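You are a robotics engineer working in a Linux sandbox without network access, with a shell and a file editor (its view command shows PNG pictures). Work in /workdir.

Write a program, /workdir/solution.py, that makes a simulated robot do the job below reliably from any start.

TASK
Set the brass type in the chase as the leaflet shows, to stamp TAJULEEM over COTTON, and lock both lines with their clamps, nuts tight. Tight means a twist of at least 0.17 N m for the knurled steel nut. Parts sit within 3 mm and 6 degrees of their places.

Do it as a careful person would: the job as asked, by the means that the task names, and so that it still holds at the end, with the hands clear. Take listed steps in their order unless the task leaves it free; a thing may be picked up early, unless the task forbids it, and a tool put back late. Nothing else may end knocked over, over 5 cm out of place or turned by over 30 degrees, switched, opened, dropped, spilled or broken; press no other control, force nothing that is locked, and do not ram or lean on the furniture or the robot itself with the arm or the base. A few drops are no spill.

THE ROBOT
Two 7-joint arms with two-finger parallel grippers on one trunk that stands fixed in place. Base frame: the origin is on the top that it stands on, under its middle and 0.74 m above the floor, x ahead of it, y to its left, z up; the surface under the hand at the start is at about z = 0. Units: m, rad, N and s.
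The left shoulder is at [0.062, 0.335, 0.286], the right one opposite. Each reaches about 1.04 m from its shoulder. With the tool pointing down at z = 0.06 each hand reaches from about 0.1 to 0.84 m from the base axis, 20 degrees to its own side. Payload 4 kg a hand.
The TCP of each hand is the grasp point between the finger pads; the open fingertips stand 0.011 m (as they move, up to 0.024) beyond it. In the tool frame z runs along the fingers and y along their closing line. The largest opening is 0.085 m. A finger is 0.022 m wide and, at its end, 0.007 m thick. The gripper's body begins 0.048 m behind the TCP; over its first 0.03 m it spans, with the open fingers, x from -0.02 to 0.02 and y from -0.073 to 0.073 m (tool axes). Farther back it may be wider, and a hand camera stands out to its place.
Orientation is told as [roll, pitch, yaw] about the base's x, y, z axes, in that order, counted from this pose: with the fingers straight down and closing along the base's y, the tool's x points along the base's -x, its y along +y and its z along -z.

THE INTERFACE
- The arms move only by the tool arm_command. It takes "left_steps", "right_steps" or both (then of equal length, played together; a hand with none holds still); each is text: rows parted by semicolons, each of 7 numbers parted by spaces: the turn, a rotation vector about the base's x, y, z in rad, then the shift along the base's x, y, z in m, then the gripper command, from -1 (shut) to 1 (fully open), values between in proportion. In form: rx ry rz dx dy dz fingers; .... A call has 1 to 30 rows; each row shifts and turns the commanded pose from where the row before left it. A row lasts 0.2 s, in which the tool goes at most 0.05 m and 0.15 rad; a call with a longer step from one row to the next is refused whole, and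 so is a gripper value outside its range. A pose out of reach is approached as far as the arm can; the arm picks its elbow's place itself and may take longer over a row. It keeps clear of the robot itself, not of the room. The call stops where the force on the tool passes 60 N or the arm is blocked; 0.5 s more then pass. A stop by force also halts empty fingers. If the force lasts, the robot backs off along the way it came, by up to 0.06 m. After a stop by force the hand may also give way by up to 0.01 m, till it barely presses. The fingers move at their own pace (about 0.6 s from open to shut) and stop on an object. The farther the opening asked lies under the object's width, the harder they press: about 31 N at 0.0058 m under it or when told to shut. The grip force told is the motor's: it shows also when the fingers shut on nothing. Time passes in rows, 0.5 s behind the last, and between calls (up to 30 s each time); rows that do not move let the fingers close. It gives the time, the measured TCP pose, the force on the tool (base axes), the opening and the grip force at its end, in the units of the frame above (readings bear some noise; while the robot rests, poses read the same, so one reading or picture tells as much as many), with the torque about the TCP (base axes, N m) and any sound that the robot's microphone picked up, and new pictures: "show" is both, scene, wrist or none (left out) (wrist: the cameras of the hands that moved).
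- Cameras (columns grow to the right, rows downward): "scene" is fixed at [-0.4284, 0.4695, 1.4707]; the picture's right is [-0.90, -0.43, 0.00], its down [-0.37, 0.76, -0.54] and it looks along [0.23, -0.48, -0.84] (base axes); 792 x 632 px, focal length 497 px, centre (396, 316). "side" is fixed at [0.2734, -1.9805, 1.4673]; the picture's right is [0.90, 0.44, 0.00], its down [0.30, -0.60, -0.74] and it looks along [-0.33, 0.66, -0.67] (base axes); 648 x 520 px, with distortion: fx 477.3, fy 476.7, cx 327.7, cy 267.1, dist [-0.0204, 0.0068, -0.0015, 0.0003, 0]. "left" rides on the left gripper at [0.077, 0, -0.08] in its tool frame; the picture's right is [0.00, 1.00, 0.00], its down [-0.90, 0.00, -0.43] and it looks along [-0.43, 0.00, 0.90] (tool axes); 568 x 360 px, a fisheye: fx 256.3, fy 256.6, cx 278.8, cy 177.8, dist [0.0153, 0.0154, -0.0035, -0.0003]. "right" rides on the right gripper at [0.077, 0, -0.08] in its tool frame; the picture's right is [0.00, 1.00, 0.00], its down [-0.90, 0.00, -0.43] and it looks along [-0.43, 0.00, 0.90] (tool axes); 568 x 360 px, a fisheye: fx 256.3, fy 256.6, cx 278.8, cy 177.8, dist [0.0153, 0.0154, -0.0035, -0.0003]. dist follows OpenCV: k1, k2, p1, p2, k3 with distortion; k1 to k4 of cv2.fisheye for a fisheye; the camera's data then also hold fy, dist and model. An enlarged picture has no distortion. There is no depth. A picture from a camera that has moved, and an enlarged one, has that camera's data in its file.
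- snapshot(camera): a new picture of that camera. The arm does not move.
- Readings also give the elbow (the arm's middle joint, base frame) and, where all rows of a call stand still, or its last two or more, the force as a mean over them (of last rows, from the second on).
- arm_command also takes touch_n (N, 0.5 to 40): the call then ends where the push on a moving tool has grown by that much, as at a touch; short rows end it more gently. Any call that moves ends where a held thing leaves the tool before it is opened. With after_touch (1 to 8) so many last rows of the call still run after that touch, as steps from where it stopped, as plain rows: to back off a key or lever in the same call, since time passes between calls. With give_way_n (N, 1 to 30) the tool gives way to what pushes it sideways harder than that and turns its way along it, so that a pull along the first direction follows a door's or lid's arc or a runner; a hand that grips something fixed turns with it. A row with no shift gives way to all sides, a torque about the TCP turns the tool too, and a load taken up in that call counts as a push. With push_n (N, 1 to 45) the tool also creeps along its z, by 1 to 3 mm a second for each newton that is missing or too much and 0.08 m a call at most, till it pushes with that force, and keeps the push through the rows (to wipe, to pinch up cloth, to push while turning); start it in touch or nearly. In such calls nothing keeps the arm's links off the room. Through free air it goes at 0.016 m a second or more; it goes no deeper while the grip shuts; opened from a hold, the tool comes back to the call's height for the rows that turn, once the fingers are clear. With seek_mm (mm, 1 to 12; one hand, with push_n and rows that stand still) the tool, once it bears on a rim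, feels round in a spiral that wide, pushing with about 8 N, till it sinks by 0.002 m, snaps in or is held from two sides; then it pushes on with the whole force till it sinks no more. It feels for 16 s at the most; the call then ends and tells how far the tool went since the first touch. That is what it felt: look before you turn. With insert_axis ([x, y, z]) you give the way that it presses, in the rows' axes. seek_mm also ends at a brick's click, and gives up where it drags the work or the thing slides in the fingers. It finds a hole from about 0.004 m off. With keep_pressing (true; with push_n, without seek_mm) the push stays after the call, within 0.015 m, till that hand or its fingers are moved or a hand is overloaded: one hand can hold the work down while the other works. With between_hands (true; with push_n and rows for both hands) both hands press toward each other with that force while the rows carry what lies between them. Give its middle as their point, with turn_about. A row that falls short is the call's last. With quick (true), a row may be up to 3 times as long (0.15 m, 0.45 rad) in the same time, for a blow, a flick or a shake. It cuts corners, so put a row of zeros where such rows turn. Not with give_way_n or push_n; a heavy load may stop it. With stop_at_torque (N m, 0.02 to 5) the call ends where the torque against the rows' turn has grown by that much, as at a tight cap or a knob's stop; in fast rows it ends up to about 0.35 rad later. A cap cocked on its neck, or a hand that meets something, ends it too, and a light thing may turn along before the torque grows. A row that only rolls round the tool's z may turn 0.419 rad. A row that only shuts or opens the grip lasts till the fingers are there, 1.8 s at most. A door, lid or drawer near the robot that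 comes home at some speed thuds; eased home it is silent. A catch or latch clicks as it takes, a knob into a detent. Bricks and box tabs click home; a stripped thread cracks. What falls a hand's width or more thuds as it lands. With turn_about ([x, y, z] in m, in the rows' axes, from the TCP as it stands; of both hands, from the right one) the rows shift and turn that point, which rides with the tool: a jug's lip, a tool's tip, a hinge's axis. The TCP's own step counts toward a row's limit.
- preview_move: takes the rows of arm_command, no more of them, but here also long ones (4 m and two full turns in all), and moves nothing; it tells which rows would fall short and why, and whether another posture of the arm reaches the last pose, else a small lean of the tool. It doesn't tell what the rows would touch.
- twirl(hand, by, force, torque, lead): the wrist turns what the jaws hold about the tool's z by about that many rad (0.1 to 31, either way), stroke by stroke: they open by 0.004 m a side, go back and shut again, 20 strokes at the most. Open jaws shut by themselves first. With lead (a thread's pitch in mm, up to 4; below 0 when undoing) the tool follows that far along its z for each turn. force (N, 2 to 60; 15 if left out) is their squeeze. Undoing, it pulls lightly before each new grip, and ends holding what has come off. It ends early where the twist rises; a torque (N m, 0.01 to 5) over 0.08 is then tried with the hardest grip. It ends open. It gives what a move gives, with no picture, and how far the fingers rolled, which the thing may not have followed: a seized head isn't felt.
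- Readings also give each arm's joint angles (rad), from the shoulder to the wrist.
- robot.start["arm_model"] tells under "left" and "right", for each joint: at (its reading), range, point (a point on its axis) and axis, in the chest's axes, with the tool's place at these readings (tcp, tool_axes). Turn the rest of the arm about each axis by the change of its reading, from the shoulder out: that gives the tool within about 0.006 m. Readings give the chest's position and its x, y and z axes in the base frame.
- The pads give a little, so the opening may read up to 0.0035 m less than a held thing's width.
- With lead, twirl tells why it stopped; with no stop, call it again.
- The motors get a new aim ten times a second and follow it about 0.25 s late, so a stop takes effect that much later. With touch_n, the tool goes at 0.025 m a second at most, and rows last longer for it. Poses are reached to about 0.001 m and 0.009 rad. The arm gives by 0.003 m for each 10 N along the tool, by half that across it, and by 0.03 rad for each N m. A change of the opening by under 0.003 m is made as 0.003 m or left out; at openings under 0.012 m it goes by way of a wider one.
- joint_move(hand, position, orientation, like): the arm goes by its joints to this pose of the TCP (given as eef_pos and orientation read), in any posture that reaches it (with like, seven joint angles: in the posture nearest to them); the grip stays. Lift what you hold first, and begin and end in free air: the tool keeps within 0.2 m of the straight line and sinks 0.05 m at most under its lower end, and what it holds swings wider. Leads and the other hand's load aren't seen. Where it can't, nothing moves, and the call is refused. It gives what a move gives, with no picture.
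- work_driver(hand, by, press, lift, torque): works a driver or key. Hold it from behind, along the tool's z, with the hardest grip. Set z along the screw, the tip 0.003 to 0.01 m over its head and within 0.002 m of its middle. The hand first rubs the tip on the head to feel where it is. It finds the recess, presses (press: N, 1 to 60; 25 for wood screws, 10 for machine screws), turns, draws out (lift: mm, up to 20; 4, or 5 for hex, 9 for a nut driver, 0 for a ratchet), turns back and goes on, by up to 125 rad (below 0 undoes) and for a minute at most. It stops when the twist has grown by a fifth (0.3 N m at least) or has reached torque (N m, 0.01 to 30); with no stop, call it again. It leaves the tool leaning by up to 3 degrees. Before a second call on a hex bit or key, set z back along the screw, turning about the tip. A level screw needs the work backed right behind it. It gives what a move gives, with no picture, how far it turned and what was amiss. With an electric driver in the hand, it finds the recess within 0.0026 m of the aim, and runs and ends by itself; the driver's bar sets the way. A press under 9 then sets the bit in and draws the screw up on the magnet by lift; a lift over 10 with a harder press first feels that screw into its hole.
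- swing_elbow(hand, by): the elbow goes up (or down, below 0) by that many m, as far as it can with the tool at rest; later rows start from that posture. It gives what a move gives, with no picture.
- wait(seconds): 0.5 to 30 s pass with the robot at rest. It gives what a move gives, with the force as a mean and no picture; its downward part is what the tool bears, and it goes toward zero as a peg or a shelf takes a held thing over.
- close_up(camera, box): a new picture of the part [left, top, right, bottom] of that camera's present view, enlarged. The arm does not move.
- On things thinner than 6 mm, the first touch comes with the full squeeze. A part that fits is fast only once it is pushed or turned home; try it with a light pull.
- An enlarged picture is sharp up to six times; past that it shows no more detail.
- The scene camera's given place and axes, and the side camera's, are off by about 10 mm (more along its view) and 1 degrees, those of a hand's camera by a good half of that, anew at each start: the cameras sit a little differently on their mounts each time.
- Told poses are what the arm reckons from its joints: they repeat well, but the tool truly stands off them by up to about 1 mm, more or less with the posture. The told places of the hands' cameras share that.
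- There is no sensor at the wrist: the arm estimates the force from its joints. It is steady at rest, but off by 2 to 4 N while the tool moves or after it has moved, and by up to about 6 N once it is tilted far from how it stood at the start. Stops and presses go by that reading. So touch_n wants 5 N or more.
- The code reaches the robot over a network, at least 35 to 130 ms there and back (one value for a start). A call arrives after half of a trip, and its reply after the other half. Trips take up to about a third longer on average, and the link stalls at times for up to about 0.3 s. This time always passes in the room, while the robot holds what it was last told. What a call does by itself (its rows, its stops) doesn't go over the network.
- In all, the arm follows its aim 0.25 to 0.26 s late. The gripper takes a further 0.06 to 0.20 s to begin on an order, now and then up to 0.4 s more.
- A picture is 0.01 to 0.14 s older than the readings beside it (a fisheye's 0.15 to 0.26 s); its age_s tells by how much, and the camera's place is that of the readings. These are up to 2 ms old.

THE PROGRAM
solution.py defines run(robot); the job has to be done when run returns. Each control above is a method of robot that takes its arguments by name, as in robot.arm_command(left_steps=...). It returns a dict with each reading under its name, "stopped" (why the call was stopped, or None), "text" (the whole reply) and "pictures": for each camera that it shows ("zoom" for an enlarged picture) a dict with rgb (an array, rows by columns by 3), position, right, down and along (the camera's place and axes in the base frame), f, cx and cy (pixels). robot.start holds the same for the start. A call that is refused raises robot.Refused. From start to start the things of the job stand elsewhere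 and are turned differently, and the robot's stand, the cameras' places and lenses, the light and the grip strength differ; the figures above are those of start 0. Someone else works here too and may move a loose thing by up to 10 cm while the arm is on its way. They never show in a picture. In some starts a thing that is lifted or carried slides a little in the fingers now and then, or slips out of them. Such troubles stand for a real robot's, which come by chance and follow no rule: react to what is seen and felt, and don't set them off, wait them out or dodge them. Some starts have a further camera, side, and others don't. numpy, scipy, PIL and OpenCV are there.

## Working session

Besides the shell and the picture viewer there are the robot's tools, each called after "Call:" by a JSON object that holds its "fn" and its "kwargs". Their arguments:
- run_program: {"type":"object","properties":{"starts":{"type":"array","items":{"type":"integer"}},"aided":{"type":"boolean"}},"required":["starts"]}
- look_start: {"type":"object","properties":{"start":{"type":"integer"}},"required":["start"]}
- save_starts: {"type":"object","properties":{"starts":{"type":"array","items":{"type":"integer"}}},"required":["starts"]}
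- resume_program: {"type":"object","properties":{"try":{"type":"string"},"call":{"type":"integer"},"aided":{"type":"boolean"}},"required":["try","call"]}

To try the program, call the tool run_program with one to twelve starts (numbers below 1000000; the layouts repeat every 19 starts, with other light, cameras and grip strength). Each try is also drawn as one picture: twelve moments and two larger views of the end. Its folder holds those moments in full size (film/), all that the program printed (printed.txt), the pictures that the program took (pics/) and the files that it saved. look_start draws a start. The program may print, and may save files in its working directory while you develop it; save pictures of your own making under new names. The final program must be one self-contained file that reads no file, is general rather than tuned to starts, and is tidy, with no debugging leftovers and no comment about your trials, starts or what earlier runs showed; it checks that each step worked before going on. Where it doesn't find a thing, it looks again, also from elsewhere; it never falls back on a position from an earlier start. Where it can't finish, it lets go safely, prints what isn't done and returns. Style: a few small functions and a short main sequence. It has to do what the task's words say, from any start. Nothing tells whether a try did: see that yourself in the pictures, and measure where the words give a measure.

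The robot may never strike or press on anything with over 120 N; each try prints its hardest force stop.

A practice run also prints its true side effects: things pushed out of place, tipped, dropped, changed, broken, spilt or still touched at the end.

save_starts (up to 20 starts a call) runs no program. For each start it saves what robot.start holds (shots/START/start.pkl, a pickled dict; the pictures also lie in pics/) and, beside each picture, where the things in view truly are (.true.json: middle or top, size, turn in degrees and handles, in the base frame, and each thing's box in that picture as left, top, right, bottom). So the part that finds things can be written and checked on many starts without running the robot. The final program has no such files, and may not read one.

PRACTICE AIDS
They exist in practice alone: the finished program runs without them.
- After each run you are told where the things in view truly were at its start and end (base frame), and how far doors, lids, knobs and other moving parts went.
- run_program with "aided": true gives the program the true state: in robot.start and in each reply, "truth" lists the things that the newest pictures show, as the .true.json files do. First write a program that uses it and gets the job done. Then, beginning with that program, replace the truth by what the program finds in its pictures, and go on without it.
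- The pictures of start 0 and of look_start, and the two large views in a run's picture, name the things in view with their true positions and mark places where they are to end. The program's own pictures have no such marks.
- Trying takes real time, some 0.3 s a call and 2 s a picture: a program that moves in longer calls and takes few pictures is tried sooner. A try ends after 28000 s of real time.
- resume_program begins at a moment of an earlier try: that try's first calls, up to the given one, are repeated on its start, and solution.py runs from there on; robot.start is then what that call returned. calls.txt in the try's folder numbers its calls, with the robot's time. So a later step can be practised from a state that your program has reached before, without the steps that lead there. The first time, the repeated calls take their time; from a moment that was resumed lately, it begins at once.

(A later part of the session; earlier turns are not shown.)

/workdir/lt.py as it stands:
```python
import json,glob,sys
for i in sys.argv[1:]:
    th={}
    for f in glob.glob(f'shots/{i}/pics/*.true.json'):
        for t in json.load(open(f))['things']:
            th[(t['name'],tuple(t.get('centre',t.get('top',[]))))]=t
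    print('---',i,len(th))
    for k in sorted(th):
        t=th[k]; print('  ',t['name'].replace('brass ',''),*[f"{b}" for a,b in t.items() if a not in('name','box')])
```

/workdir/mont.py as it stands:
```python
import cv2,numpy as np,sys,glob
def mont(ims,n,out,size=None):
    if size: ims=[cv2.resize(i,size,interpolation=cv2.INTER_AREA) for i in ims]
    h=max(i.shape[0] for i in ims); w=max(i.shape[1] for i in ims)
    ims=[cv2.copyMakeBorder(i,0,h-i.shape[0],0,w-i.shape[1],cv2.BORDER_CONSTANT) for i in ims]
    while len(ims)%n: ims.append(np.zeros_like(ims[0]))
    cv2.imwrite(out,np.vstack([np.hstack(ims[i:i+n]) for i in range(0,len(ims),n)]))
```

```bash
cd /workdir; cat $(ls -d runs/* | tail -1)/printed.txt
```

```text
1.7 None [0.375, 0.0323, 0.3066] [0.0, 0.0, 0.0] [0.0, 0.1, -0.1] 0.0851 [0.894, 0.415, 0.065, 1.33, -0.026, 1.396, 2.313]
0.26635265350341797 {'stopped': None, 'text': 'right hand would fall short: row 1 (row 1: joint 6, 7 at its end (1 is at the shoulder); short by 0.001 m and 1.326 rad; another posture of the arm reaches the last pose)', 'right hand would fall short': 'row 1 (row 1: joint 6, 7 at its end (1 is at the shoulder); short by 0.001 m and 1.326 rad; another posture of the arm reaches the last pose)', 'truth': [{'name': 'brass t letter', 'centre': [0.207, -0.195, 0.012], 'size': [0.014, 0.021, 0.023], 'yaw': -105.0, 'tilt': 0, 'foot_top_z': [0.0, 0.023]}, {'name': 'brass a letter', 'centre': [0.234, -0.091, 0.012], 'size': [0.016, 0.021, 0.023], 'yaw': -72.0, 'tilt': 0, 'foot_top_z': [0.0, 0.023]}, {'name': 'brass j letter', 'centre': [0.266, 0.024, 0.012], 'size': [0.011, 0.021, 0.023], 'yaw': -152.0, 'tilt': 0, 'foot_top_z': [0.0, 0.023]}, {'name': 'brass u letter', 'centre': [0.442, -0.275, 0.012], 'size': [0.016, 0.021, 0.023],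 'yaw': 156.0, 'tilt': 0, 'foot_top_z': [0.0, 0.023]}, {'name': 'brass l letter', 'centre': [0.173, 0.164, 0.012], 'size': [0.012, 0.021, 0.023], 'yaw': 35.0, 'tilt': 0, 'foot_top_z': [0.0, 0.023]}, {'name': 'brass e letter', 'centre': [0.454, 0.011, 0.012], 'size': [0.013, 0.021, 0.023], 'yaw': 76.0, 'tilt': 0, 'foot_top_z': [0.0, 0.023]}, {'name': 'brass e letter', 'centre': [0.196, 0.046, 0.012], 'size': [0.013, 0.021, 0.023], 'yaw': 165.0, 'tilt': 0, 'foot_top_z': [0.0, 0.023]}, {'name': 'brass m letter', 'centre': [0.254, 0.218, 0.012], 'size': [0.02, 0.021, 0.023], 'yaw': 4.0, 'tilt': 0, 'foot_top_z': [0.0, 0.023]}, {'name': 'blue wedge clamp', 'centre': [0.13, 0.244, 0.01], 'size': [0.056, 0.021, 0.02], 'yaw': -16.0, 'tilt': 0, 'foot_top_z': [0.0, 0.02]}, {'name': 'blank spacer', 'centre': [0.44, 0.185, 0.01], 'size': [0.011, 0.021, 0.019], 'yaw': -45.0, 'tilt': 0, 'foot_top_z': [0.0, 0.019]}, {'name': 'brass c letter', 'centre': [0.402, 0.503, 0.012], 'size': [0.015, 0.021, 0.023], 'yaw': -153.0, 'tilt': 0, 'foot_top_z': [0.0, 0.023]}, {'name': 'brass o letter', 'centre': [0.316, -0.195, 0.02], 'size': [0.017, 0.021, 0.023], 'yaw': 49.0, 'tilt': 0, 'foot_top_z': [0.008, 0.031]}, {'name': 'brass t letter', 'centre': [0.365, 0.385, 0.02], 'size': [0.014, 0.021, 0.023], 'yaw': 34.0, 'tilt': 0, 'foot_top_z': [0.008, 0.031]}, {'name': 'brass t letter', 'centre': [0.341, -0.145, 0.022], 'size': [0.014, 0.021, 0.023], 'yaw': 95.0, 'tilt': 14, 'foot_top_z': [0.008, 0.036]}, {'name': 'brass o letter', 'centre': [0.209, 0.004, 0.012], 'size': [0.017, 0.021, 0.023], 'yaw': 148.0, 'tilt': 0, 'foot_top_z': [0.0, 0.023]}, {'name': 'brass n letter', 'centre': [0.444, -0.044, 0.012], 'size': [0.016, 0.021, 0.023], 'yaw': 72.0, 'tilt': 0, 'foot_top_z': [0.0, 0.023]}]}
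0.14105439186096191 {'stopped': None, 'text': 'every row is in reach', 'every row is in reach': '', 'truth': [{'name': 'brass t letter', 'centre': [0.207, -0.195, 0.012], 'size': [0.014, 0.021, 0.023], 'yaw': -105.0, 'tilt': 0, 'foot_top_z': [0.0, 0.023]}, {'name': 'brass a letter', 'centre': [0.234, -0.091, 0.012], 'size': [0.016, 0.021, 0.023], 'yaw': -72.0, 'tilt': 0, 'foot_top_z': [0.0, 0.023]}, {'name': 'brass j letter', 'centre': [0.266, 0.024, 0.012], 'size': [0.011, 0.021, 0.023], 'yaw': -152.0, 'tilt': 0, 'foot_top_z': [0.0, 0.023]}, {'name': 'brass u letter', 'centre': [0.442, -0.275, 0.012], 'size': [0.016, 0.021, 0.023], 'yaw': 156.0, 'tilt': 0, 'foot_top_z': [0.0, 0.023]}, {'name': 'brass l letter', 'centre': [0.173, 0.164, 0.012], 'size': [0.012, 0.021, 0.023], 'yaw': 35.0, 'tilt': 0, 'foot_top_z': [0.0, 0.023]}, {'name': 'brass e letter', 'centre': [0.454, 0.011, 0.012], 'size': [0.013, 0.021, 0.023], 'yaw': 76.0, 'tilt': 0, 'foot_top_z': [0.0, 0.023]}, {'name': 'brass e letter', 'centre': [0.196, 0.046, 0.012], 'size': [0.013, 0.021, 0.023], 'yaw': 165.0, 'tilt': 0, 'foot_top_z': [0.0, 0.023]}, {'name': 'brass m letter', 'centre': [0.254, 0.218, 0.012], 'size': [0.02, 0.021, 0.023], 'yaw': 4.0, 'tilt': 0, 'foot_top_z': [0.0, 0.023]}, {'name': 'blue wedge clamp', 'centre': [0.13, 0.244, 0.01], 'size': [0.056, 0.021, 0.02], 'yaw': -16.0, 'tilt': 0, 'foot_top_z': [0.0, 0.02]}, {'name': 'blank spacer', 'centre': [0.44, 0.185, 0.01], 'size': [0.011, 0.021, 0.019], 'yaw': -45.0, 'tilt': 0, 'foot_top_z': [0.0, 0.019]}, {'name': 'brass c letter', 'centre': [0.402, 0.503, 0.012], 'size': [0.015, 0.021, 0.023], 'yaw': -153.0, 'tilt': 0, 'foot_top_z': [0.0, 0.023]}, {'name': 'brass o letter', 'centre': [0.316, -0.195, 0.02], 'size': [0.017, 0.021, 0.023], 'yaw': 49.0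, 'tilt': 0, 'foot_top_z': [0.008, 0.031]}, {'name': 'brass t letter', 'centre': [0.365, 0.385, 0.02], 'size': [0.014, 0.021, 0.023], 'yaw': 34.0, 'tilt': 0, 'foot_top_z': [0.008, 0.031]}, {'name': 'brass t letter', 'centre': [0.341, -0.145, 0.022], 'size': [0.014, 0.021, 0.023], 'yaw': 95.0, 'tilt': 14, 'foot_top_z': [0.008, 0.036]}, {'name': 'brass o letter', 'centre': [0.209, 0.004, 0.012], 'size': [0.017, 0.021, 0.023], 'yaw': 148.0, 'tilt': 0, 'foot_top_z': [0.0, 0.023]}, {'name': 'brass n letter', 'centre': [0.444, -0.044, 0.012], 'size': [0.016, 0.021, 0.023], 'yaw': 72.0, 'tilt': 0, 'foot_top_z': [0.0, 0.023]}]}
0.33040761947631836 {'stopped': None, 'text': 'right hand would fall short: row 2 (row 2: joint 4 at its end (1 is at the shoulder); short by 0.209 m and 0.0 rad; no clear posture reaches the last pose from here)', 'right hand would fall short': 'row 2 (row 2: joint 4 at its end (1 is at the shoulder); short by 0.209 m and 0.0 rad; no clear posture reaches the last pose from here)', 'truth': [{'name': 'brass t letter', 'centre': [0.207, -0.195, 0.012], 'size': [0.014, 0.021, 0.023], 'yaw': -105.0, 'tilt': 0, 'foot_top_z': [0.0, 0.023]}, {'name': 'brass a letter', 'centre': [0.234, -0.091, 0.012], 'size': [0.016, 0.021, 0.023], 'yaw': -72.0, 'tilt': 0, 'foot_top_z': [0.0, 0.023]}, {'name': 'brass j letter', 'centre': [0.266, 0.024, 0.012], 'size': [0.011, 0.021, 0.023], 'yaw': -152.0, 'tilt': 0, 'foot_top_z': [0.0, 0.023]}, {'name': 'brass u letter', 'centre': [0.442, -0.275, 0.012], 'size': [0.016, 0.021, 0.023], 'yaw': 156.0, 'tilt': 0, 'foot_top_z': [0.0, 0.023]}, {'name': 'brass l letter', 'centre': [0.173, 0.164, 0.012], 'size': [0.012, 0.021, 0.023], 'yaw': 35.0, 'tilt': 0, 'foot_top_z': [0.0, 0.023]}, {'name': 'brass e letter', 'centre': [0.454, 0.011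, 0.012], 'size': [0.013, 0.021, 0.023], 'yaw': 76.0, 'tilt': 0, 'foot_top_z': [0.0, 0.023]}, {'name': 'brass e letter', 'centre': [0.196, 0.046, 0.012], 'size': [0.013, 0.021, 0.023], 'yaw': 165.0, 'tilt': 0, 'foot_top_z': [0.0, 0.023]}, {'name': 'brass m letter', 'centre': [0.254, 0.218, 0.012], 'size': [0.02, 0.021, 0.023], 'yaw': 4.0, 'tilt': 0, 'foot_top_z': [0.0, 0.023]}, {'name': 'blue wedge clamp', 'centre': [0.13, 0.244, 0.01], 'size': [0.056, 0.021, 0.02], 'yaw': -16.0, 'tilt': 0, 'foot_top_z': [0.0, 0.02]}, {'name': 'blank spacer', 'centre': [0.44, 0.185, 0.01], 'size': [0.011, 0.021, 0.019], 'yaw': -45.0, 'tilt': 0, 'foot_top_z': [0.0, 0.019]}, {'name': 'brass c letter', 'centre': [0.402, 0.503, 0.012], 'size': [0.015, 0.021, 0.023], 'yaw': -153.0, 'tilt': 0, 'foot_top_z': [0.0, 0.023]}, {'name': 'brass o letter', 'centre': [0.316, -0.195, 0.02], 'size': [0.017, 0.021, 0.023], 'yaw': 49.0, 'tilt': 0, 'foot_top_z': [0.008, 0.031]}, {'name': 'brass t letter', 'centre': [0.365, 0.385, 0.02], 'size': [0.014, 0.021, 0.023], 'yaw': 34.0, 'tilt': 0, 'foot_top_z': [0.008, 0.031]}, {'name': 'brass t letter', 'centre': [0.341, -0.145, 0.022], 'size': [0.014, 0.021, 0.023], 'yaw': 95.0, 'tilt': 14, 'foot_top_z': [0.008, 0.036]}, {'name': 'brass o letter', 'centre': [0.209, 0.004, 0.012], 'size': [0.017, 0.021, 0.023], 'yaw': 148.0, 'tilt': 0, 'foot_top_z': [0.0, 0.023]}, {'name': 'brass n letter', 'centre': [0.444, -0.044, 0.012], 'size': [0.016, 0.021, 0.023], 'yaw': 72.0, 'tilt': 0, 'foot_top_z': [0.0, 0.023]}]}
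0.31119751930236816 {'stopped': None, 'text': 'right hand would fall short: row 2 (row 2: joint 4 at its end (1 is at the shoulder); short by 0.146 m and 0.0 rad; no clear posture reaches the last pose from here)', 'right hand would fall short': 'row 2 (row 2: joint 4 at its end (1 is at the shoulder); short by 0.146 m and 0.0 rad; no clear posture reaches the last pose from here)', 'truth': [{'name': 'brass t letter', 'centre': [0.207, -0.195, 0.012], 'size': [0.014, 0.021, 0.023], 'yaw': -105.0, 'tilt': 0, 'foot_top_z': [0.0, 0.023]}, {'name': 'brass a letter', 'centre': [0.234, -0.091, 0.012], 'size': [0.016, 0.021, 0.023], 'yaw': -72.0, 'tilt': 0, 'foot_top_z': [0.0, 0.023]}, {'name': 'brass j letter', 'centre': [0.266, 0.024, 0.012], 'size': [0.011, 0.021, 0.023], 'yaw': -152.0, 'tilt': 0, 'foot_top_z': [0.0, 0.023]}, {'name': 'brass u letter', 'centre': [0.442, -0.275, 0.012], 'size': [0.016, 0.021, 0.023], 'yaw': 156.0, 'tilt': 0, 'foot_top_z': [0.0, 0.023]}, {'name': 'brass l letter', 'centre': [0.173, 0.164, 0.012], 'size': [0.012, 0.021, 0.023], 'yaw': 35.0, 'tilt': 0, 'foot_top_z': [0.0, 0.023]}, {'name': 'brass e letter', 'centre': [0.454, 0.011, 0.012], 'size': [0.013, 0.021, 0.023], 'yaw': 76.0, 'tilt': 0, 'foot_top_z': [0.0, 0.023]}, {'name': 'brass e letter', 'centre': [0.196, 0.046, 0.012], 'size': [0.013, 0.021, 0.023], 'yaw': 165.0, 'tilt': 0, 'foot_top_z': [0.0, 0.023]}, {'name': 'brass m letter', 'centre': [0.254, 0.218, 0.012], 'size': [0.02, 0.021, 0.023], 'yaw': 4.0, 'tilt': 0, 'foot_top_z': [0.0, 0.023]}, {'name': 'blue wedge clamp', 'centre': [0.13, 0.244, 0.01], 'size': [0.056, 0.021, 0.02], 'yaw': -16.0, 'tilt': 0, 'foot_top_z': [0.0, 0.02]}, {'name': 'blank spacer', 'centre': [0.44, 0.185, 0.01], 'size': [0.011, 0.021, 0.019], 'yaw': -45.0, 'tilt':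 0, 'foot_top_z': [0.0, 0.019]}, {'name': 'brass c letter', 'centre': [0.402, 0.503, 0.012], 'size': [0.015, 0.021, 0.023], 'yaw': -153.0, 'tilt': 0, 'foot_top_z': [0.0, 0.023]}, {'name': 'brass o letter', 'centre': [0.316, -0.195, 0.02], 'size': [0.017, 0.021, 0.023], 'yaw': 49.0, 'tilt': 0, 'foot_top_z': [0.008, 0.031]}, {'name': 'brass t letter', 'centre': [0.365, 0.385, 0.02], 'size': [0.014, 0.021, 0.023], 'yaw': 34.0, 'tilt': 0, 'foot_top_z': [0.008, 0.031]}, {'name': 'brass t letter', 'centre': [0.341, -0.145, 0.022], 'size': [0.014, 0.021, 0.023], 'yaw': 95.0, 'tilt': 14, 'foot_top_z': [0.008, 0.036]}, {'name': 'brass o letter', 'centre': [0.209, 0.004, 0.012], 'size': [0.017, 0.021, 0.023], 'yaw': 148.0, 'tilt': 0, 'foot_top_z': [0.0, 0.023]}, {'name': 'brass n letter', 'centre': [0.444, -0.044, 0.012], 'size': [0.016, 0.021, 0.023], 'yaw': 72.0, 'tilt': 0, 'foot_top_z': [0.0, 0.023]}]}
0.10517668724060059 {'stopped': None, 'text': 'every row is in reach', 'every row is in reach': '', 'truth': [{'name': 'brass t letter', 'centre': [0.207, -0.195, 0.012], 'size': [0.014, 0.021, 0.023], 'yaw': -105.0, 'tilt': 0, 'foot_top_z': [0.0, 0.023]}, {'name': 'brass a letter', 'centre': [0.234, -0.091, 0.012], 'size': [0.016, 0.021, 0.023], 'yaw': -72.0, 'tilt': 0, 'foot_top_z': [0.0, 0.023]}, {'name': 'brass j letter', 'centre': [0.266, 0.024, 0.012], 'size': [0.011, 0.021, 0.023], 'yaw': -152.0, 'tilt': 0, 'foot_top_z': [0.0, 0.023]}, {'name': 'brass u letter', 'centre': [0.442, -0.275, 0.012], 'size': [0.016, 0.021, 0.023], 'yaw': 156.0, 'tilt': 0, 'foot_top_z': [0.0, 0.023]}, {'name': 'brass l letter', 'centre': [0.173, 0.164, 0.012], 'size': [0.012, 0.021, 0.023], 'yaw': 35.0, 'tilt': 0, 'foot_top_z': [0.0, 0.023]}, {'name': 'brass e letter', 'centre': [0.454, 0.011, 0.012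], 'size': [0.013, 0.021, 0.023], 'yaw': 76.0, 'tilt': 0, 'foot_top_z': [0.0, 0.023]}, {'name': 'brass e letter', 'centre': [0.196, 0.046, 0.012], 'size': [0.013, 0.021, 0.023], 'yaw': 165.0, 'tilt': 0, 'foot_top_z': [0.0, 0.023]}, {'name': 'brass m letter', 'centre': [0.254, 0.218, 0.012], 'size': [0.02, 0.021, 0.023], 'yaw': 4.0, 'tilt': 0, 'foot_top_z': [0.0, 0.023]}, {'name': 'blue wedge clamp', 'centre': [0.13, 0.244, 0.01], 'size': [0.056, 0.021, 0.02], 'yaw': -16.0, 'tilt': 0, 'foot_top_z': [0.0, 0.02]}, {'name': 'blank spacer', 'centre': [0.44, 0.185, 0.01], 'size': [0.011, 0.021, 0.019], 'yaw': -45.0, 'tilt': 0, 'foot_top_z': [0.0, 0.019]}, {'name': 'brass c letter', 'centre': [0.402, 0.503, 0.012], 'size': [0.015, 0.021, 0.023], 'yaw': -153.0, 'tilt': 0, 'foot_top_z': [0.0, 0.023]}, {'name': 'brass o letter', 'centre': [0.316, -0.195, 0.02], 'size': [0.017, 0.021, 0.023], 'yaw': 49.0, 'tilt': 0, 'foot_top_z': [0.008, 0.031]}, {'name': 'brass t letter', 'centre': [0.365, 0.385, 0.02], 'size': [0.014, 0.021, 0.023], 'yaw': 34.0, 'tilt': 0, 'foot_top_z': [0.008, 0.031]}, {'name': 'brass t letter', 'centre': [0.341, -0.145, 0.022], 'size': [0.014, 0.021, 0.023], 'yaw': 95.0, 'tilt': 14, 'foot_top_z': [0.008, 0.036]}, {'name': 'brass o letter', 'centre': [0.209, 0.004, 0.012], 'size': [0.017, 0.021, 0.023], 'yaw': 148.0, 'tilt': 0, 'foot_top_z': [0.0, 0.023]}, {'name': 'brass n letter', 'centre': [0.444, -0.044, 0.012], 'size': [0.016, 0.021, 0.023], 'yaw': 72.0, 'tilt': 0, 'foot_top_z': [0.0, 0.023]}]}
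0.09350943565368652 {'stopped': None, 'text': 'every row is in reach', 'every row is in reach': '', 'truth': [{'name': 'brass t letter', 'centre': [0.207, -0.195, 0.012], 'size': [0.014, 0.021, 0.023], 'yaw': -105.0, 'tilt': 0, 'foot_top_z': [0.0, 0.023]}, {'name': 'brass a letter', 'centre': [0.234, -0.091, 0.012], 'size': [0.016, 0.021, 0.023], 'yaw': -72.0, 'tilt': 0, 'foot_top_z': [0.0, 0.023]}, {'name': 'brass j letter', 'centre': [0.266, 0.024, 0.012], 'size': [0.011, 0.021, 0.023], 'yaw': -152.0, 'tilt': 0, 'foot_top_z': [0.0, 0.023]}, {'name': 'brass u letter', 'centre': [0.442, -0.275, 0.012], 'size': [0.016, 0.021, 0.023], 'yaw': 156.0, 'tilt': 0, 'foot_top_z': [0.0, 0.023]}, {'name': 'brass l letter', 'centre': [0.173, 0.164, 0.012], 'size': [0.012, 0.021, 0.023], 'yaw': 35.0, 'tilt': 0, 'foot_top_z': [0.0, 0.023]}, {'name': 'brass e letter', 'centre': [0.454, 0.011, 0.012], 'size': [0.013, 0.021, 0.023], 'yaw': 76.0, 'tilt': 0, 'foot_top_z': [0.0, 0.023]}, {'name': 'brass e letter', 'centre': [0.196, 0.046, 0.012], 'size': [0.013, 0.021, 0.023], 'yaw': 165.0, 'tilt': 0, 'foot_top_z': [0.0, 0.023]}, {'name': 'brass m letter', 'centre': [0.254, 0.218, 0.012], 'size': [0.02, 0.021, 0.023], 'yaw': 4.0, 'tilt': 0, 'foot_top_z': [0.0, 0.023]}, {'name': 'blue wedge clamp', 'centre': [0.13, 0.244, 0.01], 'size': [0.056, 0.021, 0.02], 'yaw': -16.0, 'tilt': 0, 'foot_top_z': [0.0, 0.02]}, {'name': 'blank spacer', 'centre': [0.44, 0.185, 0.01], 'size': [0.011, 0.021, 0.019], 'yaw': -45.0, 'tilt': 0, 'foot_top_z': [0.0, 0.019]}, {'name': 'brass c letter', 'centre': [0.402, 0.503, 0.012], 'size': [0.015, 0.021, 0.023], 'yaw': -153.0, 'tilt': 0, 'foot_top_z': [0.0, 0.023]}, {'name': 'brass o letter', 'centre': [0.316, -0.195, 0.02], 'size': [0.017, 0.021, 0.023], 'yaw': 49.0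, 'tilt': 0, 'foot_top_z': [0.008, 0.031]}, {'name': 'brass t letter', 'centre': [0.365, 0.385, 0.02], 'size': [0.014, 0.021, 0.023], 'yaw': 34.0, 'tilt': 0, 'foot_top_z': [0.008, 0.031]}, {'name': 'brass t letter', 'centre': [0.341, -0.145, 0.022], 'size': [0.014, 0.021, 0.023], 'yaw': 95.0, 'tilt': 14, 'foot_top_z': [0.008, 0.036]}, {'name': 'brass o letter', 'centre': [0.209, 0.004, 0.012], 'size': [0.017, 0.021, 0.023], 'yaw': 148.0, 'tilt': 0, 'foot_top_z': [0.0, 0.023]}, {'name': 'brass n letter', 'centre': [0.444, -0.044, 0.012], 'size': [0.016, 0.021, 0.023], 'yaw': 72.0, 'tilt': 0, 'foot_top_z': [0.0, 0.023]}]}
3.3 None [0.3751, 0.0018, 0.2467] [-0.002, 0.002, 0.295] [0.2, -0.9, -0.3] 0.0851 [0.801, 0.407, -0.01, 1.541, 0.003, 1.196, 2.625]
4.3 None [0.3746, 0.002, 0.2465] [-0.002, 0.002, 0.295] [-0.1, -0.8, -0.3] 0.0851 [0.805, 0.407, -0.009, 1.543, 0.005, 1.196, 2.621]
5.5 None [0.3745, -0.0275, 0.1863] [0.0, -0.003, 0.602] [0.1, 2.2, 0.5] 0.0851 [0.7, 0.428, -0.089, 1.728, 0.045, 0.984, 2.937]
6.6 None [0.3749, -0.0277, 0.1868] [-0.002, -0.003, 0.599] [0.3, 2.3, 0.4] 0.0851 [0.702, 0.428, -0.087, 1.728, 0.045, 0.986, 2.936]
7.8 None [0.375, -0.0579, 0.126] [-0.002, 0.002, 0.904] [0.6, 0.9, 1.6] 0.0851 [0.412, 0.525, -0.424, 1.866, 0.291, 0.813, 3.056]
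8.8 None [0.3751, -0.058, 0.1265] [-0.004, 0.002, 0.901] [0.7, 0.9, 1.7] 0.0851 [0.414, 0.525, -0.421, 1.864, 0.29, 0.813, 3.056]
t: 8.8
left_eef_pos: [0.3502, 0.5502, 0.2999]
left_orientation: [0.001, -0.002, 0.002]
left_contact_force: [0.2, 0.0, -0.5]
left_mean force: [0.21, 0.05, -0.49]
left_wrist_torque: [0.07, -0.09, 0.12]
left_grip_width: 0.0851
left_grip_force: 0.1
left_joint angles: [0.084, 0.185, 0.887, 1.74, -0.15, 1.285, -2.306]
left_elbow: [0.1432, 0.331, 0.699]
right_eef_pos: [0.3751, -0.058, 0.1265]
right_orientation: [-0.004, 0.002, 0.901]
right_contact_force: [0.7, 0.9, 1.7]
right_mean force: [0.59, 0.93, 1.64]
right_wrist_torque: [-0.15, 0.12, -0.04]
right_grip_width: 0.0851
right_grip_force: 0.0
right_joint angles: [0.414, 0.525, -0.421, 1.864, 0.29, 0.813, 3.056]
right_elbow: [0.2532, -0.251, 0.651]
chest position: [0.0, -0.0, 0.2858]
chest axes: [[1.0, 0.0, 0.0], [0.0, 1.0, 0.0], [0.0, 0.0, 1.0]]
9.6 None [0.3749, -0.0579, 0.1263] [-0.002, 0.003, 0.901] [0.3, 1.1, 1.6] 0.0851 [0.389, 0.532, -0.459, 1.864, 0.316, 0.82, 3.03]
10.4 None [0.3752, -0.058, 0.1265] [-0.004, 0.003, 0.901] [-0.2, 0.8, 1.1] 0.0851 [0.368, 0.539, -0.49, 1.862, 0.339, 0.826, 3.009]
11.2 None [0.3755, -0.0577, 0.127] [-0.004, 0.002, 0.902] [0.1, 0.7, 1.0] 0.0851 [0.347, 0.546, -0.522, 1.861, 0.361, 0.833, 2.99]
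12.0 None [0.3763, -0.0577, 0.1268] [-0.002, 0.002, 0.901] [0.6, 0.1, 0.5] 0.0851 [0.326, 0.553, -0.552, 1.859, 0.384, 0.838, 2.969]
12.8 None [0.3763, -0.0578, 0.1267] [-0.002, 0.002, 0.901] [0.5, 0.1, 1.0] 0.0851 [0.307, 0.562, -0.581, 1.857, 0.405, 0.845, 2.95]
13.9 None [0.3763, -0.0578, 0.1268] [-0.002, 0.002, 0.901] [0.6, 0.1, 1.0] 0.0851 [0.307, 0.562, -0.579, 1.857, 0.405, 0.845, 2.95]
14.9 None [0.3763, -0.0578, 0.1268] [-0.002, 0.002, 0.901] [0.7, -0.1, 1.0] 0.0851 [0.307, 0.562, -0.579, 1.857, 0.405, 0.845, 2.95]
15.8 None [0.3763, -0.0578, 0.1268] [-0.002, 0.002, 0.901] [0.7, -0.1, 1.0] 0.0851 [0.307, 0.562, -0.579, 1.857, 0.405, 0.845, 2.95]
18.0 None [0.4401, -0.1606, 0.0498] [0.002, 0.005, 0.0] [-2.7, -0.1, -0.9] 0.0851 [0.183, 0.667, -0.332, 1.934, 0.358, 0.6, 2.395]
18.8 None [0.4402, -0.1605, 0.0499] [0.002, 0.003, 0.002] [-2.5, -0.2, -1.4] 0.0851 [0.185, 0.667, -0.33, 1.934, 0.358, 0.6, 2.395]
22.4 stopped in row 15 (right hand): the force on the tool changed by as much as was asked; the commanded pose now lies on the row's line, as far along as the tool got [0.4404, -0.1597, 0.0106] [0.0, 0.003, 0.002] [0.0, 0.7, 0.6] 0.0851 [0.22, 0.749, -0.284, 1.951, 0.407, 0.499, 2.349]
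23.5 None [0.4406, -0.1599, 0.0107] [0.0, 0.003, 0.002] [0.5, 0.6, 0.1] 0.0851 [0.22, 0.749, -0.284, 1.951, 0.407, 0.501, 2.349]
t: 23.5
left_eef_pos: [0.3502, 0.5502, 0.2999]
left_orientation: [0.001, -0.002, 0.002]
left_contact_force: [0.1, -0.1, -0.6]
left_mean force: [0.15, -0.02, -0.59]
left_wrist_torque: [0.07, -0.11, 0.13]
left_grip_width: 0.0851
left_grip_force: 0.1
left_joint angles: [0.084, 0.185, 0.887, 1.74, -0.15, 1.285, -2.306]
left_elbow: [0.1431, 0.3309, 0.6992]
right_eef_pos: [0.4406, -0.1599, 0.0107]
right_orientation: [0.0, 0.003, 0.002]
right_contact_force: [0.5, 0.6, 0.1]
right_mean force: [0.35, 0.66, 0.2]
right_wrist_torque: [-0.03, -0.01, -0.05]
right_grip_width: 0.0851
right_grip_force: 0.1
right_joint angles: [0.22, 0.749, -0.284, 1.951, 0.407, 0.501, 2.349]
right_elbow: [0.3401, -0.2729, 0.5951]
chest position: [0.0, -0.0, 0.2858]
chest axes: [[1.0, 0.0, 0.0], [0.0, 1.0, 0.0], [0.0, 0.0, 1.0]]
24.4 None [0.4398, -0.1601, 0.0401] [0.002, 0.003, 0.002] [0.4, 1.0, -1.6] 0.0851 [0.187, 0.688, -0.33, 1.941, 0.382, 0.576, 2.372]
26.1 None [0.4401, -0.1601, 0.0402] [0.002, 0.003, 0.002] [0.4, 1.0, -1.6] 0.0419 [0.187, 0.688, -0.33, 1.939, 0.382, 0.578, 2.372]
28.3 stopped in row 8 (right hand): the force on the tool changed by as much as was asked; the commanded pose now lies on the row's line, as far along as the tool got [0.4407, -0.1602, 0.0222] [0.002, 0.003, 0.0] [-0.1, 1.3, 1.2] 0.0419 [0.202, 0.726, -0.309, 1.946, 0.405, 0.531, 2.351]
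29.5 None [0.4408, -0.1604, 0.0223] [0.002, 0.003, 0.002] [0.2, 1.3, 0.7] 0.0419 [0.201, 0.726, -0.309, 1.946, 0.405, 0.531, 2.351]
30.5 None [0.4405, -0.1602, 0.0399] [0.002, 0.003, 0.002] [-0.9, 0.5, -2.1] 0.0419 [0.182, 0.689, -0.337, 1.939, 0.391, 0.578, 2.365]
31.5 None [0.4405, -0.1602, 0.0398] [0.002, 0.003, 0.002] [-0.9, 0.5, -2.0] 0.0301 [0.182, 0.691, -0.337, 1.939, 0.389, 0.578, 2.365]
33.5 stopped in row 8 (right hand): the force on the tool changed by as much as was asked; the commanded pose now lies on the row's line, as far along as the tool got [0.4399, -0.16, 0.0235] [0.002, 0.003, 0.0] [-1.5, 1.4, 0.8] 0.0301 [0.197, 0.724, -0.318, 1.948, 0.412, 0.536, 2.344]
34.7 None [0.4401, -0.1601, 0.0236] [0.002, 0.003, 0.002] [-1.2, 1.4, 0.2] 0.0301 [0.197, 0.724, -0.318, 1.948, 0.412, 0.536, 2.346]
35.7 None [0.4403, -0.1606, 0.0396] [0.002, 0.003, 0.002] [0.7, 1.3, -3.1] 0.0301 [0.178, 0.691, -0.342, 1.941, 0.398, 0.578, 2.36]
36.6 None [0.4403, -0.1607, 0.0397] [0.002, 0.003, 0.002] [0.7, 1.4, -3.2] 0.0212 [0.178, 0.691, -0.342, 1.941, 0.398, 0.578, 2.36]
38.7 stopped in row 7 (right hand): the force on the tool changed by as much as was asked; the commanded pose now lies on the row's line, as far along as the tool got [0.4406, -0.1599, 0.0243] [0.002, 0.003, 0.002] [0.6, 1.8, -0.3] 0.0212 [0.192, 0.724, -0.323, 1.946, 0.417, 0.539, 2.34]
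39.7 None [0.4407, -0.1599, 0.0243] [0.002, 0.003, 0.002] [0.7, 1.7, -0.6] 0.0212 [0.192, 0.724, -0.323, 1.946, 0.417, 0.538, 2.34]
40.7 None [0.4406, -0.16, 0.0393] [0.002, 0.003, 0.0] [0.2, 0.8, -2.5] 0.0212 [0.175, 0.693, -0.347, 1.939, 0.403, 0.579, 2.353]
41.7 None [0.4406, -0.16, 0.0393] [0.002, 0.003, 0.002] [0.1, 0.9, -2.6] 0.0131 [0.175, 0.693, -0.347, 1.939, 0.403, 0.579, 2.353]
43.7 stopped in row 7 (right hand): the force on the tool changed by as much as was asked; the commanded pose now lies on the row's line, as far along as the tool got [0.4403, -0.1605, 0.0242] [0.002, 0.003, 0.002] [-0.2, 1.4, -0.4] 0.0131 [0.188, 0.724, -0.328, 1.948, 0.424, 0.539, 2.335]
44.8 None [0.4405, -0.1605, 0.0242] [0.002, 0.003, 0.002] [0.1, 1.4, -0.7] 0.0131 [0.188, 0.724, -0.328, 1.946, 0.424, 0.539, 2.335]
45.8 None [0.4401, -0.1607, 0.0398] [0.002, 0.003, 0.0] [1.0, 1.6, -1.1] 0.0131 [0.171, 0.693, -0.353, 1.941, 0.408, 0.581, 2.347]
46.9 None [0.4402, -0.1607, 0.0399] [0.002, 0.002, 0.0] [1.0, 1.6, -1.1] 0.0 [0.171, 0.693, -0.353, 1.941, 0.408, 0.581, 2.347]
49.0 stopped in row 7 (right hand): the force on the tool changed by as much as was asked; the commanded pose now lies on the row's line, as far along as the tool got [0.4409, -0.1599, 0.0238] [0.002, 0.003, 0.0] [0.1, 2.5, 0.3] 0.0 [0.187, 0.726, -0.333, 1.946, 0.429, 0.541, 2.328]
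50.0 None [0.4404, -0.1607, 0.0239] [0.002, 0.002, 0.0] [0.6, 2.2, -0.5] 0.0 [0.185, 0.726, -0.332, 1.95, 0.431, 0.538, 2.328]
51.0 None [0.4406, -0.16, 0.0402] [0.002, 0.002, 0.0] [-0.4, 1.6, -2.0] 0.0 [0.168, 0.693, -0.358, 1.939, 0.415, 0.583, 2.34]
[-50, -50, 100, 100] -50 is not a number from 0 to 568
[100, 0, 460, 360] 1.07 times; it has an f, cx and cy of its own {'along': array([ 0.4291,  0.0011, -0.9033]), 'f': 274.3, 'cx': 281.0, 'cy': 278.7, 'rgb': (568, 568, 3)} ['stopped', 'text', '1.07 times; it has an f, cx and cy of its own', 'truth', 'pictures']
[0, 0, 568, 360] 0.52 times; it has an f, cx and cy of its own {'along': array([ 0.4291,  0.0011, -0.9032]), 'f': 132.4, 'cx': 283.8, 'cy': 283.8, 'rgb': (568, 568, 3)} ['stopped', 'text', '0.52 times; it has an f, cx and cy of its own', 'truth', 'pictures']
[270, 170, 290, 190] 8.27 times; it has an f, cx and cy of its own {'along': array([ 0.4291,  0.0011, -0.9032]), 'f': 2118.9, 'cx': 273.9, 'cy': 265.6, 'rgb': (568, 568, 3)} ['stopped', 'text', '8.27 times; it has an f, cx and cy of its own', 'truth', 'pictures']
[180, 0, 380, 100] 2.27 times; it has an f, cx and cy of its own {'along': array([ 0.4291,  0.0011, -0.9032]), 'f': 580.6, 'cx': 280.0, 'cy': 627.1, 'rgb': (568, 568, 3)} ['stopped', 'text', '2.27 times; it has an f, cx and cy of its own', 'truth', 'pictures']
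52.6 None [0.4408, -0.1606, 0.1608] [0.002, -0.002, 0.0] [0.9, -0.4, -1.3] 0.0851 [0.056, 0.48, -0.506, 1.82, 0.286, 0.911, 2.45]
54.8 None [0.4411, -0.1602, 0.1605] [0.001, -0.002, 1.12] [1.2, 1.9, -1.7] 0.0851 [-0.33, 0.803, -1.264, 1.805, 0.829, 1.187, 3.063]
t: 54.8
left_eef_pos: [0.3502, 0.5502, 0.2997]
left_orientation: [0.0, -0.002, 0.002]
left_contact_force: [0.2, -0.2, -0.6]
left_wrist_torque: [0.06, -0.12, 0.14]
left_grip_width: 0.0851
left_grip_for
56.6 None [0.4395, -0.1595, 0.1599] [0.0, 0.002, 1.582] [-0.6, 0.8, 0.5] 0.0851 [-0.216, 1.504, -2.084, 1.812, 1.365, 2.049, 3.058]
t: 56.6
left_eef_pos: [0.3502, 0.5503, 0.2999]
left_orientation: [0.001, -0.002, 0.002]
left_contact_force: [0.1, -0.2, -0.7]
left_wrist_torque: [0.06, -0.11, 0.14]
left_grip_width: 0.0851
left_grip_f
57.4 None [0.4382, -0.1601, 0.1594] [-0.002, 0.002, 1.588] [-0.2, 1.0, 0.4] 0.0851 [-0.216, 1.504, -2.084, 1.817, 1.363, 2.049, 3.063]
t: 57.4
left_eef_pos: [0.3502, 0.5502, 0.2999]
left_orientation: [0.001, -0.002, 0.002]
left_contact_force: [0.1, -0.1, -0.6]
left_wrist_torque: [0.06, -0.12, 0.13]
left_grip_width: 0.0851
left_grip_f
58.1 None [0.4377, -0.1592, 0.1595] [-0.002, 0.002, 1.59] [0.3, 0.5, 0.4] 0.0851 [-0.215, 1.503, -2.082, 1.819, 1.363, 2.047, 3.06]
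t: 58.1
left_eef_pos: [0.3502, 0.5502, 0.2998]
left_orientation: [0.001, -0.002, 0.002]
left_contact_force: [0.2, -0.2, -0.6]
left_wrist_torque: [0.07, -0.11, 0.14]
left_grip_width: 0.0851
left_grip_f
```

```bash
mkdir -p /workdir/src /workdir/dev; cd /workdir; mv mont.py lt.py meas.py dev/; cat > dev/t1.py <<'E'
import sys; sys.path.insert(0,'dev')
from mont import *
import pickle
def proj(p,P):
    R=np.array([p['right'],p['down'],p['along']]).T
    q=(P-p['position'])@R
    r=np.hypot(q[...,0],q[...,1])+1e-9; th=np.arctan2(r,q[...,2])
    d=th*(1+sum(k*th**(2*i+2) for i,k in enumerate(p['dist'])))
    return np.stack([q[...,0]/r*d*p['f']+p['cx'],q[...,1]/r*d*p['fy']+p['cy']],-1).astype('f4')
X,Y=np.meshgrid(np.arange(.9,-.1,-.003),np.arange(.8,-.8,-.003),indexing='ij')
P=np.stack([X,Y,X*0+.01],-1)
ims=[]
for i in range(10):
    s=pickle.load(open(f'shots/{i}/start.pkl','rb'))
    for h in ('left','right'):
        p=s['pictures'][h]; ims.append(cv2.remap(p['rgb'][:,:,::-1].copy(),proj(p,P),None,cv2.INTER_LINEAR))
mont(ims,4,'m1.png',(427,267))
E
python3 dev/t1.py
```

```text
(no output)
```

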